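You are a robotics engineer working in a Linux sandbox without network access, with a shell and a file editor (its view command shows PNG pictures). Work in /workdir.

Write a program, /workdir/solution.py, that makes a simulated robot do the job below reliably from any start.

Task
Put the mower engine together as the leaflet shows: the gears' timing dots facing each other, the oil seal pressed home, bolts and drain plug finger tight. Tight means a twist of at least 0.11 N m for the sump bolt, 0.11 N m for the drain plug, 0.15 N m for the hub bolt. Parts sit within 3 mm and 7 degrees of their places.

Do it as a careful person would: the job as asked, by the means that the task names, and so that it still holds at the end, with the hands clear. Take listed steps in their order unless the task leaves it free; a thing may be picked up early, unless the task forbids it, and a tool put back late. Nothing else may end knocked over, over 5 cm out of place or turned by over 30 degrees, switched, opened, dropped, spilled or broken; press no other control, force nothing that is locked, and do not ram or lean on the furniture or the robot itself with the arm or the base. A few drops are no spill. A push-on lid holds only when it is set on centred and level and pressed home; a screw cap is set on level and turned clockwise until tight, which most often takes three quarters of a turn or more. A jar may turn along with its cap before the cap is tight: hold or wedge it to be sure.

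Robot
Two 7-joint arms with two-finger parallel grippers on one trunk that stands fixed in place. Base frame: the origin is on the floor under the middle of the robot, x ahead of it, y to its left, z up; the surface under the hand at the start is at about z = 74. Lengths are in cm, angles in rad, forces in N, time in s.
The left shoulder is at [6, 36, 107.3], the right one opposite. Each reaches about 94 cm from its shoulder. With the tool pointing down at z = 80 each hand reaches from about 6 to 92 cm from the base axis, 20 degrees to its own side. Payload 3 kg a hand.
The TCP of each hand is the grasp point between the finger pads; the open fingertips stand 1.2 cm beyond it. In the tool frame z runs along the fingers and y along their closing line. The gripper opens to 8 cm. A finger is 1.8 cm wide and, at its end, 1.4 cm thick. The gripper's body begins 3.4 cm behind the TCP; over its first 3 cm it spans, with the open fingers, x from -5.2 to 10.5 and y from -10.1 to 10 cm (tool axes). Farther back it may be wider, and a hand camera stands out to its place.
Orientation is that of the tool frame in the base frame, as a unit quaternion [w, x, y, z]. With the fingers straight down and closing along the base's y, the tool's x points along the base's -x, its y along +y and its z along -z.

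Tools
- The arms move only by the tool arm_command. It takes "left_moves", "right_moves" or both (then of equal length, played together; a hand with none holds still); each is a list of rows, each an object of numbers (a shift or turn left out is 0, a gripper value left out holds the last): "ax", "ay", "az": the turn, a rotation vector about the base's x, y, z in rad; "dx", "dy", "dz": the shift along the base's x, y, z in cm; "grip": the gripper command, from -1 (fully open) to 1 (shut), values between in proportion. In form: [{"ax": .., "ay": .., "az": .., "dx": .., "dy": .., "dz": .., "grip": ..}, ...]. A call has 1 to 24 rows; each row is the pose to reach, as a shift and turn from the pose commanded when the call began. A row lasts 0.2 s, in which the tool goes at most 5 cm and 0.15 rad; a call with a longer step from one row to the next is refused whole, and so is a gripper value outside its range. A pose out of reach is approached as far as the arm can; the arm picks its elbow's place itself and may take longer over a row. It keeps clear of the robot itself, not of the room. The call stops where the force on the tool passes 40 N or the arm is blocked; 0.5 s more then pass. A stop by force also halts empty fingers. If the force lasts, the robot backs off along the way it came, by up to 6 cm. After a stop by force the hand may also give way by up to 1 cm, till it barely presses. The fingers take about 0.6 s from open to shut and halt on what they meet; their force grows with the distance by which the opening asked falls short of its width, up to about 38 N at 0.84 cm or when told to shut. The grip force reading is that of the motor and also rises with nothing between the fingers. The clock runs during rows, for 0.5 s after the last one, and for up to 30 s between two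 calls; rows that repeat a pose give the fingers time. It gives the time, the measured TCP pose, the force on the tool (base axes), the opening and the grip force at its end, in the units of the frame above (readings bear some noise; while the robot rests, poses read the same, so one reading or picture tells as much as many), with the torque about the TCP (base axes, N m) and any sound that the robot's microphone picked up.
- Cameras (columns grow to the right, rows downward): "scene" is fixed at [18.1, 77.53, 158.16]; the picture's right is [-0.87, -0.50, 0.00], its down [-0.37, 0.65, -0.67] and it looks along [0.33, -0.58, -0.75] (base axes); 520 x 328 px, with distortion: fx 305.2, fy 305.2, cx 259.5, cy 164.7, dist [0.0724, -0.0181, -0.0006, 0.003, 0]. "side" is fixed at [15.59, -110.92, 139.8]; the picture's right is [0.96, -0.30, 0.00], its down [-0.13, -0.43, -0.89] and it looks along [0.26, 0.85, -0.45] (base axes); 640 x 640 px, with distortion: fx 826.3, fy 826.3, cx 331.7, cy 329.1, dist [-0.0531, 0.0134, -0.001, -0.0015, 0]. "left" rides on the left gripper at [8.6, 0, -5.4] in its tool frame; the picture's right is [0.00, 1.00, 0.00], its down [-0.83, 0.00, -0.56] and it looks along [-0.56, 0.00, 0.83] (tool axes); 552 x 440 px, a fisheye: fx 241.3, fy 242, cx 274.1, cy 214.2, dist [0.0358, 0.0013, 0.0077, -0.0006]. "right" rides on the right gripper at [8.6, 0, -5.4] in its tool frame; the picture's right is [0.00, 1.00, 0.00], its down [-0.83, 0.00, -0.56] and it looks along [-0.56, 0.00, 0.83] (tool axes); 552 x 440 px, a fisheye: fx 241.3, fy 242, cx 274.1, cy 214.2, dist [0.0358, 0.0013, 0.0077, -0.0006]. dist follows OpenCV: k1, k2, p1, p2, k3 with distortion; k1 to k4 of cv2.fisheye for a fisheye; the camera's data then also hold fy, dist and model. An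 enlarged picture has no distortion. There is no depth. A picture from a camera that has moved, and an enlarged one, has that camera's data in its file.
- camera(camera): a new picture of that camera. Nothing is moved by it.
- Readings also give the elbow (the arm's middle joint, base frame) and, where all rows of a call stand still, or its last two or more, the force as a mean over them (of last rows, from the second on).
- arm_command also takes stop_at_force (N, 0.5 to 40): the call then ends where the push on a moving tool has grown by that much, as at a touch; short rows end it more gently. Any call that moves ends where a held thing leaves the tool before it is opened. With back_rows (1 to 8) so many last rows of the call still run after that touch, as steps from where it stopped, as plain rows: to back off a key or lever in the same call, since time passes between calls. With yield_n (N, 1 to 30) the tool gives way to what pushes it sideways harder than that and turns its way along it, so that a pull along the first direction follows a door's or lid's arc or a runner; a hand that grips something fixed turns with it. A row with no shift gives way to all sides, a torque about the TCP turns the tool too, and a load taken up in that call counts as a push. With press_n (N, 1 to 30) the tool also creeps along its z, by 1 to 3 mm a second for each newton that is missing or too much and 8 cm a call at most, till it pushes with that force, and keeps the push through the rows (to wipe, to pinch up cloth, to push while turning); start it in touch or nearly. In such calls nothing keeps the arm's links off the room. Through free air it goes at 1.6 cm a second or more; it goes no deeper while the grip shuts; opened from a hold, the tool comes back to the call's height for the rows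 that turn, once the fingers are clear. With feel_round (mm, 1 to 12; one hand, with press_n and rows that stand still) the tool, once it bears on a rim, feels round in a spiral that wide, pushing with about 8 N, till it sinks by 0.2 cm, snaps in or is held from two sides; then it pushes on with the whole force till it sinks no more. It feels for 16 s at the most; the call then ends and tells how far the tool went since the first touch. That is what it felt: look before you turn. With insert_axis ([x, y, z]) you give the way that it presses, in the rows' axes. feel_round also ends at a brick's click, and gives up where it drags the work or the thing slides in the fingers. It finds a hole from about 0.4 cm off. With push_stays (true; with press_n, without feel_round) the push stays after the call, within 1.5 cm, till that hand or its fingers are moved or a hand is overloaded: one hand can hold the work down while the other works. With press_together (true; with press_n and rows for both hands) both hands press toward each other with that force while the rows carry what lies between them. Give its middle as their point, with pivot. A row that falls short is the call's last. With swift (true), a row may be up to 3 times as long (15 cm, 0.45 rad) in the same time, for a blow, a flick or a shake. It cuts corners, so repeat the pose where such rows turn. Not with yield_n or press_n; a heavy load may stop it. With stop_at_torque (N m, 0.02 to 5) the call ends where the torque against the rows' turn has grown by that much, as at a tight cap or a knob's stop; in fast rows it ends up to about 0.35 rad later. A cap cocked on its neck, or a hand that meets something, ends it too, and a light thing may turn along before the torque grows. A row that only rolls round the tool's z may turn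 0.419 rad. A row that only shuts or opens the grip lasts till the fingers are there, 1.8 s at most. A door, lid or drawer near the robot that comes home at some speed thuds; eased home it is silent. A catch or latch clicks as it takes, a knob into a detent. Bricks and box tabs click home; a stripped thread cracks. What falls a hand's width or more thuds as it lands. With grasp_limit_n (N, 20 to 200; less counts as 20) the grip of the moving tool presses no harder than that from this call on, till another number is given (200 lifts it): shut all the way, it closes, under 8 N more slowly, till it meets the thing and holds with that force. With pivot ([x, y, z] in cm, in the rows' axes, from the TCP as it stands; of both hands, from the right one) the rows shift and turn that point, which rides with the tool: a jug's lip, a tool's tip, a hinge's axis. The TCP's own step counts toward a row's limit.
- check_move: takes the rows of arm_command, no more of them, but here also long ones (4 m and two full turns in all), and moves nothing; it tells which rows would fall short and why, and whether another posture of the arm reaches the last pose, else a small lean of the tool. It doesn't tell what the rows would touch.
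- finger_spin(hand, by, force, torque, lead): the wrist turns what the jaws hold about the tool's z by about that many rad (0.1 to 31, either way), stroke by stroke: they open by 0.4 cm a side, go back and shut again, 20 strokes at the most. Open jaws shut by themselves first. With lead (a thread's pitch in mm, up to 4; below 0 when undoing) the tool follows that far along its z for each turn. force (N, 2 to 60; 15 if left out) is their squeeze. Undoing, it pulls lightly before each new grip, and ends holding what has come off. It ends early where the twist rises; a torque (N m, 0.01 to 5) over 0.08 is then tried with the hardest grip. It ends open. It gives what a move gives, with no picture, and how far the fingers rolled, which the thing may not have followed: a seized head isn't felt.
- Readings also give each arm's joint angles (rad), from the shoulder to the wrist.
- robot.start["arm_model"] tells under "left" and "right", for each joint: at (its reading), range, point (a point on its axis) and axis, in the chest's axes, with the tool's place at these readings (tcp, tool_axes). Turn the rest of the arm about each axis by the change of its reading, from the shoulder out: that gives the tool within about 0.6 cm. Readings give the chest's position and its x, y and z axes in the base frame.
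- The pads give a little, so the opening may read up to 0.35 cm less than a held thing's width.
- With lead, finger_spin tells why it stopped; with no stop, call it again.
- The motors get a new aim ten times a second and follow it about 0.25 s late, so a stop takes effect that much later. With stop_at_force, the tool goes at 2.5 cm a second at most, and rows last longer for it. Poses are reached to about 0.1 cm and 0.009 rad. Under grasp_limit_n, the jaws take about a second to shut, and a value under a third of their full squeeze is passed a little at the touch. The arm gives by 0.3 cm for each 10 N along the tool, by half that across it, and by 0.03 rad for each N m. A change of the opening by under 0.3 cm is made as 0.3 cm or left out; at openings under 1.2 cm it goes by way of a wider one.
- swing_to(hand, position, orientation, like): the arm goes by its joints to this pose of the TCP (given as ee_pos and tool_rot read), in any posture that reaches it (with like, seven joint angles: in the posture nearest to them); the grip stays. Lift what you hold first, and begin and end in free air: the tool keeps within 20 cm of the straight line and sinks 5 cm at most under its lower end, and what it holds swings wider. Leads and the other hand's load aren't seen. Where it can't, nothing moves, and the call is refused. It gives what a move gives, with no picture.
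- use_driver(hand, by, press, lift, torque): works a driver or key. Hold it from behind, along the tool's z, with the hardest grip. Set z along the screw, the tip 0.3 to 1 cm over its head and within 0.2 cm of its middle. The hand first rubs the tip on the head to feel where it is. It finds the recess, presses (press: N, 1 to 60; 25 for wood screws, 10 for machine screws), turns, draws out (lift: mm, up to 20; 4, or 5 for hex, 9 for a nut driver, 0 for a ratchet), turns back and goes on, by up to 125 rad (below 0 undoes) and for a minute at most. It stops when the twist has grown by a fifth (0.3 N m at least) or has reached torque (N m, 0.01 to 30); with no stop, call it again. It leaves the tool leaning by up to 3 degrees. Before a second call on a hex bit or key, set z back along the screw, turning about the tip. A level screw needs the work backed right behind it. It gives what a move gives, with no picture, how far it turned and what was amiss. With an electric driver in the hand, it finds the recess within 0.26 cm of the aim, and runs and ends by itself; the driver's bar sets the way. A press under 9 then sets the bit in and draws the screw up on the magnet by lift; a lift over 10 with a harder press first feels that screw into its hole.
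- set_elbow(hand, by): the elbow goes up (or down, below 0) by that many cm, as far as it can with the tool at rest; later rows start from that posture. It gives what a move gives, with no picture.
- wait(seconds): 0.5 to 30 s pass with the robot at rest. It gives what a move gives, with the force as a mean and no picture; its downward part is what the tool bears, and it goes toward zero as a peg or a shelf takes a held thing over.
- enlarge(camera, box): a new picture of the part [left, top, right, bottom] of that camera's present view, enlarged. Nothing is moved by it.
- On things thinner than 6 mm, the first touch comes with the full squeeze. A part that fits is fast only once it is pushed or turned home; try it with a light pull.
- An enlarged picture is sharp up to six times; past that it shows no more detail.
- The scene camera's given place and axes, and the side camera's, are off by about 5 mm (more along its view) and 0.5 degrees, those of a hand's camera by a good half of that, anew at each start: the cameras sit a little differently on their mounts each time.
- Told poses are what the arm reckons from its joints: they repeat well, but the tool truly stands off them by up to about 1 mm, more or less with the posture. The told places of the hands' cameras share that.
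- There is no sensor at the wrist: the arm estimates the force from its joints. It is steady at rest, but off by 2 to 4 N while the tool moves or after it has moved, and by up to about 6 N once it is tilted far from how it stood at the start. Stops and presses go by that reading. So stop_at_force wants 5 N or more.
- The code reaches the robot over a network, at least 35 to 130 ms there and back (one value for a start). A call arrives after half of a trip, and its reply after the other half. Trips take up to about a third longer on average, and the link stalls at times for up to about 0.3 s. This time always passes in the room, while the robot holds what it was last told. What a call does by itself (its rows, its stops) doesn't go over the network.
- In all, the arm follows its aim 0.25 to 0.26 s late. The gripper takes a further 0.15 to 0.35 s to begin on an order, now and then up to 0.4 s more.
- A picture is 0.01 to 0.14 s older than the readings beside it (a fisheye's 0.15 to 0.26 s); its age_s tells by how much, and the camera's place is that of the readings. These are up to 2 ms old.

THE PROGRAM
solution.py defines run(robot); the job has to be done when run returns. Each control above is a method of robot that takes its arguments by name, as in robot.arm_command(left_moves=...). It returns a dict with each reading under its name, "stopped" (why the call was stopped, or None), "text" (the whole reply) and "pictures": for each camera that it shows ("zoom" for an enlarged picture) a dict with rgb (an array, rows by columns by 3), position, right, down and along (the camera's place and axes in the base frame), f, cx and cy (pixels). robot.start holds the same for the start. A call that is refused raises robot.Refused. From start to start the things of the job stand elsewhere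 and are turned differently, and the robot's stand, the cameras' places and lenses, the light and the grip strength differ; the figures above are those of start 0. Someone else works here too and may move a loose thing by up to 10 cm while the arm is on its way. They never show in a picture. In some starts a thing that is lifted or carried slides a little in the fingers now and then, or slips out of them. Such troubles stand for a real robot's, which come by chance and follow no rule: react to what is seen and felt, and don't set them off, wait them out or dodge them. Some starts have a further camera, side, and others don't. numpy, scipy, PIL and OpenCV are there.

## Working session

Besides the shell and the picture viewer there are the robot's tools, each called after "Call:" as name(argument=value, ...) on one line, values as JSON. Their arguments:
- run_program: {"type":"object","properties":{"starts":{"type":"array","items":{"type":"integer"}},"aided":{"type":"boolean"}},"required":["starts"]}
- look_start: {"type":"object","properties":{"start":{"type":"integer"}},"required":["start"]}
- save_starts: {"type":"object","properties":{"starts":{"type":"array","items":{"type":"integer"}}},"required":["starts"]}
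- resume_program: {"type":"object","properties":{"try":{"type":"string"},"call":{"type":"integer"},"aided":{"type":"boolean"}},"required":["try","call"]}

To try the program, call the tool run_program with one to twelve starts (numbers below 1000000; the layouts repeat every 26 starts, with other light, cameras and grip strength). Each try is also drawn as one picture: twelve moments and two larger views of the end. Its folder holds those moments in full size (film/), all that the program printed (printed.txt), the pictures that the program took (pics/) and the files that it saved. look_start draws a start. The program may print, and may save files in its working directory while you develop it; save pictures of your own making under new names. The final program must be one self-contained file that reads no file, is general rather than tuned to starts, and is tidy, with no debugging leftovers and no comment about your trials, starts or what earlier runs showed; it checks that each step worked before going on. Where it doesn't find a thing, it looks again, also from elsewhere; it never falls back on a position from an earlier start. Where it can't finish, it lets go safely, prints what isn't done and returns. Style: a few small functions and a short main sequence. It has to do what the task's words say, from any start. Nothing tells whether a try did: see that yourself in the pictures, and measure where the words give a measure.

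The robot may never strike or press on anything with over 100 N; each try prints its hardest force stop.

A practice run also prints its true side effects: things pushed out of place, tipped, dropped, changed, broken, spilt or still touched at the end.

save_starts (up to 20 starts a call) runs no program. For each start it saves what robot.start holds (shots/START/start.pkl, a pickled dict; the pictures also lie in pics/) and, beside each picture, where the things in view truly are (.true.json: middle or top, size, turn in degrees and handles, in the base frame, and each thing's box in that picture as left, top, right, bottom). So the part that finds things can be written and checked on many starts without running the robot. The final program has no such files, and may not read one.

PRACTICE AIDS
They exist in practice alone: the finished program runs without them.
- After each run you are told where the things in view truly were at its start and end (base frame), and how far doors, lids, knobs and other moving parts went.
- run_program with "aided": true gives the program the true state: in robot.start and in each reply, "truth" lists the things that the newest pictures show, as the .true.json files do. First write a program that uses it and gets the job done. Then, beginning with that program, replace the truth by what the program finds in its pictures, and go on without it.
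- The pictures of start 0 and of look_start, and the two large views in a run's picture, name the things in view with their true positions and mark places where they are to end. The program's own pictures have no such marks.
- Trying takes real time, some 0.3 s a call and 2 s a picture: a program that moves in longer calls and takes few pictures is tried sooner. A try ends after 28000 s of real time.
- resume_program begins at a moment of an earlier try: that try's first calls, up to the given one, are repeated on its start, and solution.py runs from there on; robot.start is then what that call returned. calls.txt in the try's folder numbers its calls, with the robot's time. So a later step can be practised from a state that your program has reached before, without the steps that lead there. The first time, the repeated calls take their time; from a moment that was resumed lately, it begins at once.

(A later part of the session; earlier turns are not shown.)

Call:
run_program(starts=[0,5,9,12], aided=true)

```text
start 0: the program ran to its end; ended at 1415 s after 836 calls; force stops 0; side effects: none; picture: runs/039_start0/film.png
truly, at the start (base frame, cm): crank gear middle [74.5, 35.2, 75.1], turned -44.0 degrees; camshaft middle [45.2, 25.7, 78.0], turned 4.0 degrees; governor gear middle [70.9, 15.2, 75.1], turned 104.0 degrees; governor spool middle [64.6, 13.3, 74.7], turned 79.0 degrees; oil strainer middle [42.7, -25.3, 75.5], turned -86.0 degrees; thrust washer middle [39.5, -18.5, 75.5], turned -90.0 degrees; dowel pin middle [75.2, -19.3, 75.2], turned -74.0 degrees; dowel pin middle [38.4, -10.7, 75.2], turned 82.0 degrees; sump gasket middle [61.1, -23.8, 75.3], turned -90.0 degrees; sump cover middle [46.2, 45.4, 76.6], turned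 -100.0 degrees; drive pulley middle [73.2, 25.0, 74.9], turned 44.0 degrees; drive hub middle [55.9, 26.7, 75.6], turned -152.0 degrees; oil seal middle [70.3, -2.4, 74.4], turned -92.0 degrees; sump bolt middle [35.9, -24.2, 74.6], turned -108.0 degrees; sump bolt middle [35.1, -35.5, 74.6], turned -31.0 degrees; sump bolt middle [40.7, -7.6, 74.7], turned 27.0 degrees
truly, at the end (base frame, cm): crank gear middle [53.0, 2.8, 82.1], turned -90.0 degrees; camshaft middle [53.0, 8.2, 80.4], turned -89.0 degrees; governor gear middle [48.0, 6.8, 82.1], turned -70.0 degrees; oil strainer middle [47.6, 0.4, 81.3], turned -40.0 degrees; thrust washer middle [53.0, 2.8, 83.3], turned 63.0 degrees; dowel pin middle [51.1, -3.5, 82.1], turned 98.0 degrees; dowel pin middle [52.1, 13.9, 82.0], turned -39.0 degrees; sump gasket middle [51.4, 5.2, 82.1], turned -90.0 degrees; sump cover middle [51.4, 5.2, 84.8], turned -90.0 degrees; drive pulley middle [73.2, 25.0, 74.9], turned 44.0 degrees; drive hub middle [55.9, 26.7, 75.6], turned -152.0 degrees; oil seal middle [70.3, -2.4, 74.4], turned -92.0 degrees; sump bolt middle [46.7, 10.7, 84.3], turned 55.0 degrees; sump bolt middle [44.8, 25.0, 74.6], turned 87.0 degrees; sump bolt middle [40.7, -7.6, 74.7], turned 27.0 degrees; sump bolt middle [57.5, 11.8, 84.3], turned 17.0 degrees
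Not done: sump bolt, drain plug, seal, pulley, hub, hub bolt (the sump bolt does not go in).
SUM t1415 836 calls ['the sump bolt does not go in.', 'the sump bolt does not go in.', 'the sump bolt does not go in.', 'the sump bolt does not go in.']

start 5: the program ran to its end; ended at 687 s after 325 calls; force stops 0; side effects: none; picture: runs/039_start5/film.png
truly, at the start (base frame, cm): crank gear middle [33.6, 24.1, 75.1], turned -130.0 degrees; camshaft middle [80.2, 57.2, 78.0], turned -166.0 degrees; governor gear middle [62.3, 29.2, 75.1], turned 36.0 degrees; governor spool middle [61.0, 20.9, 74.7], turned 114.0 degrees; oil strainer middle [39.3, 2.5, 75.5], turned 130.0 degrees; thrust washer middle [34.5, -3.5, 75.5], turned -90.0 degrees; dowel pin middle [33.8, 4.5, 75.2], turned -98.0 degrees; dowel pin middle [30.4, -6.9, 75.2], turned -27.0 degrees; sump gasket middle [56.1, -8.8, 75.3], turned -90.0 degrees; sump cover middle [42.7, 46.0, 76.6], turned -86.0 degrees; drive pulley middle [59.6, 42.6, 74.9], turned 36.0 degrees; drive hub middle [69.2, 40.5, 75.6], turned 82.0 degrees; oil seal middle [68.9, 12.3, 74.4], turned -170.0 degrees; sump bolt middle [67.8, 8.7, 74.7], turned -70.0 degrees; sump bolt middle [60.3, 7.0, 74.6], turned -151.0 degrees; sump bolt middle [36.6, -25.6, 74.7], turned 115.0 degrees
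truly, at the end (base frame, cm): crank gear middle [48.0, 17.8, 82.1], turned -92.0 degrees; camshaft middle [48.0, 23.2, 80.4], turned -88.0 degrees; governor gear middle [43.0, 21.9, 82.1], turned 16.0 degrees; governor spool middle [61.0, 20.9, 74.7], turned 114.0 degrees; oil strainer middle [42.6, 15.4, 81.3], turned 160.0 degrees; thrust washer middle [48.0, 17.8, 87.6], turned 91.0 degrees; dowel pin middle [33.8, 4.5, 75.2], turned -98.0 degrees; dowel pin middle [30.4, -6.9, 75.2], turned -27.0 degrees; sump gasket middle [56.1, -8.8, 75.3], turned -90.0 degrees; sump cover middle [42.7, 46.0, 76.6], turned -86.0 degrees; drive pulley middle [59.6, 42.6, 74.9], turned 36.0 degrees; drive hub middle [69.2, 40.5, 75.6], turned 82.0 degrees; oil seal middle [68.9, 12.3, 74.4], turned -170.0 degrees; sump bolt middle [67.8, 8.7, 74.7], turned -70.0 degrees; sump bolt middle [60.3, 7.0, 74.6], turned -151.0 degrees; sump bolt middle [36.6, -25.6, 74.7], turned 115.0 degrees
Not done: washer, spool, dowel, gasket, cover, sump bolt, drain plug, seal, pulley, hub, hub bolt (the washer is not in sight).
SUM t687 325 calls ['the fingers missed the governor gear.', 'the washer sits 3.9 cm too high.', 'the washer is not in sight.', 'the washer is not in sight.']

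start 9: the program ran to its end; ended at 445 s after 195 calls; force stops 0; side effects: none; picture: runs/039_start9/film.png
truly, at the start (base frame, cm): crank gear middle [76.4, 39.9, 75.1], turned -28.0 degrees; camshaft middle [45.6, 11.5, 78.0], turned 26.0 degrees; governor gear middle [88.4, 55.4, 75.1], turned 53.0 degrees; governor spool middle [75.4, 9.9, 74.7], turned -174.0 degrees; oil strainer middle [55.8, -34.6, 75.5], turned -9.0 degrees; thrust washer middle [44.5, -13.5, 75.5], turned -90.0 degrees; dowel pin middle [80.3, -13.8, 75.2], turned -68.0 degrees; dowel pin middle [58.8, -38.7, 75.2], turned -153.0 degrees; sump gasket middle [66.1, -18.8, 75.3], turned -90.0 degrees; sump cover middle [50.3, 43.3, 76.6], turned 111.0 degrees; drive pulley middle [62.0, 26.3, 74.9], turned -58.0 degrees; drive hub middle [72.2, 1.5, 75.6], turned -152.0 degrees; oil seal middle [70.2, 16.8, 74.4], turned 89.0 degrees; sump bolt middle [44.9, -2.3, 74.6], turned 176.0 degrees; sump bolt middle [48.9, -34.2, 74.6], turned 174.0 degrees; sump bolt middle [63.4, -31.2, 75.2], turned -91.0 degrees
truly, at the end (base frame, cm): crank gear middle [58.0, 7.8, 82.1], turned -92.0 degrees; camshaft middle [45.6, 11.5, 78.0], turned 26.0 degrees; governor gear middle [88.4, 55.4, 75.1], turned 53.0 degrees; governor spool middle [75.4, 9.9, 74.7], turned -174.0 degrees; oil strainer middle [55.8, -34.6, 75.5], turned -9.0 degrees; thrust washer middle [44.5, -13.5, 75.5], turned -90.0 degrees; dowel pin middle [80.3, -13.8, 75.2], turned -68.0 degrees; dowel pin middle [58.8, -38.7, 75.2], turned -153.0 degrees; sump gasket middle [66.1, -18.8, 75.3], turned -90.0 degrees; sump cover middle [50.3, 43.3, 76.6], turned 111.0 degrees; drive pulley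 middle [62.0, 26.3, 74.9], turned -58.0 degrees; drive hub middle [72.2, 1.5, 75.6], turned -152.0 degrees; oil seal middle [70.2, 16.8, 74.4], turned 89.0 degrees; sump bolt middle [44.9, -2.3, 74.6], turned 176.0 degrees; sump bolt middle [48.9, -34.2, 74.6], turned 174.0 degrees; sump bolt middle [63.4, -31.2, 75.2], turned -91.0 degrees
Not done: crank gear, camshaft, strainer, governor gear, washer, spool, dowel, gasket, cover, sump bolt, drain plug, seal, pulley, hub, hub bolt (the crank gear is not seen in its place).
SUM t445 195 calls ['the crank gear sits 0.7 cm too high.', 'the crank gear is not seen in its place.', 'the crank gear is not seen in its place.']

start 12: the program ran to its end; ended at 958 s after 568 calls; force stops 0; side effects: none; picture: runs/039_start12/film.png
truly, at the start (base frame, cm): crank gear middle [73.9, 17.9, 75.1], turned 36.0 degrees; camshaft middle [72.0, 34.0, 78.4], turned -140.0 degrees; governor gear middle [73.3, 57.4, 75.1], turned -92.0 degrees; governor spool middle [73.5, 46.0, 74.7], turned 30.0 degrees; oil strainer middle [45.8, -24.0, 75.5], turned -73.0 degrees; thrust washer middle [49.5, -18.5, 75.5], turned -90.0 degrees; dowel pin middle [49.7, 0.0, 75.2], turned 122.0 degrees; dowel pin middle [45.5, -19.8, 75.2], turned -107.0 degrees; sump gasket middle [71.1, -23.8, 75.3], turned -90.0 degrees; sump cover middle [53.2, 25.5, 76.6], turned -108.0 degrees; drive pulley middle [85.2, 42.7, 74.9], turned -53.0 degrees; drive hub middle [91.7, 33.4, 75.6], turned 155.0 degrees; oil seal middle [46.2, 9.9, 74.4], turned -52.0 degrees; sump bolt middle [48.4, -10.8, 74.6], turned 85.0 degrees; sump bolt middle [77.6, -8.3, 74.7], turned -32.0 degrees; sump bolt middle [46.9, -40.7, 74.6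], turned -153.0 degrees
truly, at the end (base frame, cm): crank gear middle [63.0, 2.8, 82.1], turned -89.0 degrees; camshaft middle [63.0, 8.2, 80.4], turned -89.0 degrees; governor gear middle [58.0, 6.9, 82.1], turned 154.0 degrees; governor spool middle [58.0, 6.9, 83.8], turned -120.0 degrees; oil strainer middle [57.6, 0.4, 81.3], turned 17.0 degrees; thrust washer middle [63.0, 2.8, 83.3], turned -174.0 degrees; dowel pin middle [61.1, -3.5, 82.0], turned 169.0 degrees; dowel pin middle [62.1, 13.9, 82.0], turned 164.0 degrees; sump gasket middle [70.6, -26.7, 75.3], turned -66.0 degrees; sump cover middle [53.2, 25.5, 76.6], turned -108.0 degrees; drive pulley middle [85.2, 42.7, 74.9], turned -53.0 degrees; drive hub middle [91.7, 33.4, 75.6], turned 155.0 degrees; oil seal middle [46.2, 9.9, 74.4], turned -52.0 degrees; sump bolt middle [48.4, -10.8, 74.6], turned 85.0 degrees; sump bolt middle [77.6, -8.3, 74.7], turned -32.0 degrees; sump bolt middle [46.9, -40.7, 74.6], turned -153.0 degrees
Not done: gasket, cover, sump bolt, drain plug, seal, pulley, hub, hub bolt (the gasket does not go in).
SUM t958 568 calls ['the gasket does not go in.', 'the gasket does not go in.', 'the gasket does not go in.']
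```

```bash
cd /workdir; ls; wc -l src/*.py; cat dev/lg; ls tries 2>/dev/null | tail -8
```

```text
dev
pics
runs
shots
solution.py
src
start0
  246 src/a_geometry.py
   80 src/b_models.py
  199 src/c_vision.py
  187 src/d_arms.py
  365 src/e_planning.py
  155 src/f_handling.py
  118 src/g_survey.py
  206 src/h_recognise.py
  238 src/i_steps.py
   34 src/z_main.py
 1828 total
#!/bin/bash
# lg RUN FROM TO [regex] [width]: compact log between call numbers
awk -v a=$2 -v b=$3 '/^ +[0-9]+ t/{n=$1} /^>>/{n=$3} n>=a && n<=b' /workdir/runs/$1/log.txt | sed -E 's/ M\[[^]]*\]//; s/ q \[[^]]*\]//; s/; the commanded pose.*//; s/\(the readings are from.*//; s/, -?0\.0, -?0\.0, -?0\.0\]/]/; s/the force on the tool changed by as much as was asked/TOUCH/; s/stop_at_force/saf/; s/np.float64//g; s/ turned \[0. 0. 0.\]//; s/ axis \[0. 0. 1.\]//; s/ +/ /g; s/, /,/g' | grep -E "${4:-.}" | cut -c1-${5:-180}
```

```bash
cd /workdir; cat src/i_steps.py src/z_main.py
```

```text
# ---------------------------------------------------------------------------------------- steps

Thread = collections.namedtuple('Thread', 'home pitch')
THREADS = {'sump bolt': Thread(6.99, .125), 'drain plug': Thread(10.385, .15), 'hub bolt': Thread(16.5, .15)}
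SEAL_SEAT, TWIST, ATTEMPTS = 12.95, .25, 7


def approach(scene, thing, plan):
    """Bring the open hand just above its grasp, looking on the way; returns whether the plan still holds."""
    hand, before, views = plan.hand, Thing(thing.kind, thing.frame), []
    fly(scene, hand, thing.frame @ plan.grasp, plan.fetch_joints)
    hand.grip(8)
    if not scene.just_seen:
        check_bench(scene, hand.look(ring(thing.place, 18)))
    for height, span in ((11, 1.2), (3.5, .3)):
        lower(scene, hand, raised(thing.frame @ plan.grasp, height))
        views.append(hand.look(thing.corners(span + .4)))
        if locate(scene, thing, views, span) < .4:
            raise Trouble(f'the {thing.kind} is not where it was')
        if thing.kind in DOTS:
            read_dot(scene, thing, views)
        crowd = hand_crowding(scene.blocks(thing), (thing.frame @ plan.grasp)[None], plan.opening)[0]
        if norm(rotation_between(before.frame, thing.frame)) > .3 or norm(thing.middle - before.middle) > 1.5:
            return False
        if crowd == np.inf and norm(thing.corners(0) - before.corners(0), axis=1).max() > .15:
            return False
    return True


def pick(scene, thing, plan):
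    """Grip a thing from just above; returns the tool's pose in the thing's frame."""
    hand, soft = plan.hand, thing.kind == 'seal'
    scene.just_seen = False
    hand.grip(plan.opening)
    if hand.creep(thing.frame @ plan.grasp, stride=.5) > .25:
        raise Trouble(f'the fingers did not get down round the {thing.kind}')
    hand.grip(2.1 if soft else 0, grasp_limit_n=20 if thing.kind == 'gasket' else 200)
    if hand.opening < .4 or plan.width and not plan.width - .45 - 2 * soft < hand.opening < plan.width + .35:
        hand.grip(plan.opening)
        raise Trouble(f'the fingers missed the {thing.kind}')
    scene.things.remove(thing)
    hand.load = thing, thing.frame, hand.tool, hand.reading('joint angles')
    return inv(thing.frame) @ hand.tool


def let_go(scene, hand, frame, opening):
    """Open the fingers and lift them clear of the thing, which should come to rest at frame."""
    thing, hand.load = hand.load[0], None
    thing.frame = frame
    scene.things.append(thing)
    hand.grip(opening)
    hand.move(raised(hand.tool, 2.5), stride=.5)


def set_down(scene, hand, frame, grasp, joints):
    tool = frame @ grasp
    ferry(scene, hand, hand.load[0], grasp, raised(tool, 2), joints)
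    lower(scene, hand, raised(tool, 2), last=3)
    hand.creep(raised(tool, .08), stride=.3)
    thing = hand.load[0]
    let_go(scene, hand, frame, hand.opening + 1.5)
    hand.move(raised(hand.tool, 7), grip=8)
    views = [hand.look(thing.corners(3))]
    locate(scene, thing, views, 2, math.pi if thing.lying else .3)
    locate(scene, thing, views, .4)


def make_way(scene, things, seat):
    """Shift one of the things to a handier place, or else a neighbour that is in the way of it."""
    def hinders(other, thing):
        scene.things.remove(other)
        freed = scene.holds(thing)
        scene.things.append(other)
        return freed and not scene.holds(thing)

    neighbours = sorted(((other, thing) for thing in things for other in scene.loose() if other is not thing),
                        key=lambda pair: norm(pair[0].middle - pair[1].middle) - pair[0].model.radius)
    for thing in itertools.chain(things, (other for other, thing in neighbours[:4] if hinders(other, thing))):
        if plan := scene.plan_shift(thing, seat if thing in things else scene.seats(thing.kind)[0]):
            if approach(scene, thing, plan):
                set_down(scene, plan.hand, plan.seat, pick(scene, thing, plan), plan.seat_joints)
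            return
    raise Trouble(f'no hand gets at the {things[0].kind}')


def fetch(scene, kind):
    """Take the handiest part of a kind; returns it with its plan and grasp."""
    for _ in range(10):
        things, seats = scene.loose(kind), scene.seats(kind)
        if not things:
            raise Trouble(f'the {kind} is not in sight')
        options = [(plan, thing) for thing in things for seat in seats if (plan := scene.plan(thing, seat))]
        if options:
            plan, thing = min(options, key=lambda option: option[0].cost)
            if approach(scene, thing, plan):
                return thing, plan, pick(scene, thing, plan)
        else:
            make_way(scene, things, seats[0])
    raise Trouble(f'the {kind} does not keep still')


def insert(scene, thing, plan, grasp):
    """Carry the held thing over its seat, line it up and lower it in."""
    hand, fit = plan.hand, FITS[thing.kind]
    depth = max(0, scene.level + fit.mouth - plan.seat[2, 3])
    goal = plan.seat @ grasp
    ferry(scene, hand, thing, grasp, raised(goal, depth + .8), plan.seat_joints)
    for nudge in .12 * np.array([0 * X, 0 * X, X, -X, Y, -Y]):
        lower(scene, hand, raised(goal, depth + .8), last=2)
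        grasp = regard(scene, hand, thing, grasp)
        mouth = (*plan.seat[:2, 3], scene.level + min(fit.mouth, 11))
        seat = turned(plan.seat, rotation_between(plan.seat, thing.frame)[2] * (fit.spins in (6, 24)) * Z, plan.seat[:3, 3])
        goal = shifted(seat, sight_case(scene, hand, mouth, [thing])[0] + nudge) @ grasp
        hand.move(raised(goal, depth + .4), stride=.5)
        left = hand.creep(goal, 10, .25)
        if thing.kind == 'dowel' and left > .15:
            hand.press(25)
            hand.press(2, 5)
            left = hand.tool[2, 3] - goal[2, 3]
        if left < max(.15, min(.5, depth - .5)):
            return
    raise Trouble(f'the {thing.kind} does not go in')


def gauge(scene, hand, thing, most=1.5):
    """Look how high a thing sits on the engine, up to most above its frame, and note it; returns the change."""
    offset, views = sight_case(scene, hand, thing.middle + thing.model.height / 4 * Z)
    views = [view.reddened() if thing.kind == 'gasket' else view for view in views[int(thing.model.radius < 3):]]
    screens, expected = scene.screens(thing), shifted(thing.frame, offset)
    shifts = grid(*[(-.08, 0, .08)] * 2, np.arange(-.8 if thing.kind in THREADED else -.2, most, .1))
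    frame = likeliest(thing.model, views, thing.rolls(expected), shifts, .1, screens, .01)
    frame, share = refine(thing.model, views, frame, (.05, .05, .2, 0, 0, .1 * (not thing.round)), .15, screens)
    if share < .35:
        raise Trouble(f'the {thing.kind} is not seen in its place')
    change = frame[2, 3] - expected[2, 3]
    thing.frame = shifted(pose(thing.place, frame[:3, :3]), change * Z)
    return change


def push(scene, thing, opening):
    """Press on a thing from above with the fingertips, harder and harder till it snaps in."""
    hand, tool, joints = scene.plan_upright(thing.place + (thing.model.height + 1.2) * Z, opening + .3)
    fly(scene, hand, tool, joints)
    lower(scene, hand, raised(tool, 3.5), opening + 2)
    tool, snaps = shifted(tool, sight_case(scene, hand, thing.place)[0]), hand.snaps
    hand.grip(opening)
    hand.creep(raised(tool, -1.6), 10, .25)
    for extra in (0, .3, .6)[:1 + 2 * (thing.kind == 'seal')]:
        if hand.snaps == snaps:
            hand.send(np.zeros((10, 6)), press_n=30)
            hand.send(np.outer([.25, .5, .75, 1, 1, 1], [0, 0, -extra, 0, 0, 0]))
    hand.send(np.zeros((5, 6)), press_n=2)
    hand.move(raised(hand.tool, 5), stride=.7)
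    hand.grip(6)
    return hand, hand.snaps > snaps


def install(scene, kind):
    """Put one part of a kind in its place, and see that it sits there."""
    fit = FITS[kind]
    thing, plan, grasp = fetch(scene, kind)
    insert(scene, thing, plan, grasp)
    hand, seat = plan.hand, min(scene.seats(kind), key=lambda seat: norm((seat - plan.seat)[:3, 3]))
    seat = raised(seat, scene.level + SEAL_SEAT - seat[2, 3]) if kind == 'seal' else seat
    drop = plan.seat[2, 3] - seat[2, 3]
    let_go(scene, hand, seat, fit.width + fit.play)
    above = gauge(scene, hand, thing, drop + 1.5)
    if kind == 'dowel' and above > .18:
        above += gauge(scene, push(scene, thing, 0)[0], thing)
    if above > (.6 if kind == 'seal' or kind in THREADED else .25):
        raise Trouble(f'the {kind} sits {above:.1f} cm too high')
    if kind in DOTS:
        shows = (read_dot(scene, thing, [hand.look(thing.corners(.5))])
                 or read_dot(scene, thing, [vantage(scene, scene.hands, carry(seat, 3 * np.array(DOTS[kind].place)), thing.corners(1), height=27)]))
        if not shows or abs(rotation_between(seat, thing.frame)[2]) > .09:
            raise Trouble(f'the dot on the {kind} does not face the other gear')
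    thing.frame, thing.seated = thing.frame if kind in THREADED else seat, True


def press_seal(scene, seal):
    if not push(scene, seal, 2.65)[1]:
        raise Trouble('the seal does not snap in')


def tighten(scene, bolt):
    """Run a bolt in by its head, stroke by stroke, till it is down and withstands the twist."""
    fit, thread = FITS[bolt.kind], THREADS[bolt.kind]
    home = scene.level + thread.home
    hand, tool, joints, sweep = scene.plan_turning(bolt.place + fit.tips * Z, fit.width + 1.1)
    fly(scene, hand, tool, joints)
    lower(scene, hand, raised(tool, 2.5), fit.width + 1.2)
    tool = shifted(tool, sight_case(scene, hand, bolt.place + 3 * Z)[0])
    hand.creep(tool, stride=.5)
    grasp, sink, stops = inv(pose(bolt.place)) @ tool, thread.pitch * sweep / (2 * math.pi), 0
    for stroke in range(1, int((bolt.place[2] - home + .4) * 1.6 / sink)):
        stopped = hand.stroke(pose(bolt.place) @ grasp, fit.width + 1, sweep, TWIST)
        stops = stops + 1 if stopped else 0
        bolt.frame = raised(bolt.frame, max(home - bolt.place[2], -sink * (not stopped)))
        if stops == 3 or stroke % 8 == 0:
            hand.grip(fit.width + 1.2)
            hand.move(raised(hand.tool, 2), stride=.7)
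            gauge(scene, hand, bolt, .8)
            if stops == 3 and bolt.place[2] < home + .2:
                return
            stops, bolt.frame = 0, raised(bolt.frame, max(0, home - bolt.place[2]))
            hand.creep(raised(hand.tool, (pose(bolt.place) @ grasp)[2, 3] - hand.tool[2, 3]), stride=.5)
    raise Trouble(f'the {bolt.kind} does not get tight')


def withdraw(scene):
    """Put back whatever is held, and lift the hands clear."""
    for hand in scene.hands:
        if hand.load:
            thing, frame, tool, joints = hand.load
            if hand.opening > .4:
                set_down(scene, hand, frame, inv(frame) @ tool, joints)
            else:
                let_go(scene, hand, frame, hand.opening)
        elif hand.reading('grasp_force') > 8:
            hand.grip(hand.opening + 1.2)
        rise(scene, hand)


def persist(step, scene, *arguments):
    """Do a step; after trouble, look over the bench afresh and try again."""
    for scene.setbacks in range(ATTEMPTS):
        try:
            if scene.setbacks:
                withdraw(scene)
            if scene.setbacks and scene.bare is not None:
                take_stock(scene)
            return step(scene, *arguments)
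        except Trouble as trouble:
            print(f'Trouble: {trouble}.')
            reason = trouble
    raise reason


# ----------------------------------------------------------------------------------------- main

def set_up(scene):
    """Find the engine, correct the cameras by it and find the parts."""
    scene.place_engine(find_case(scene))
    bench, views = calibrate(scene)
    scene.place_engine(bench)
    take_stock(scene, views)


def assemble(scene, kind):
    while scene.seats(kind):
        persist(install, scene, kind)
    for seat in FITS[kind].seats if kind in THREADED or kind == 'seal' else ():
        thing = min((thing for thing in scene.things if thing.kind == kind),
                    key=lambda thing: norm(thing.place - carry(scene.bench, seat)))
        persist(tighten if kind in THREADED else press_seal, scene, thing)


def run(robot):
    readings = dict(robot.start)
    scene, to_do = Scene([Hand(robot, name, readings) for name in ('left', 'right')]), list(FITS)
    try:
        persist(set_up, scene)
        while to_do:
            assemble(scene, to_do[0])
            to_do.pop(0)
        print('Done: the engine is together.')
    except Trouble as trouble:
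        print(f'Not done: {", ".join(to_do)} ({trouble}).')
    with contextlib.suppress(Trouble):
        withdraw(scene)
```

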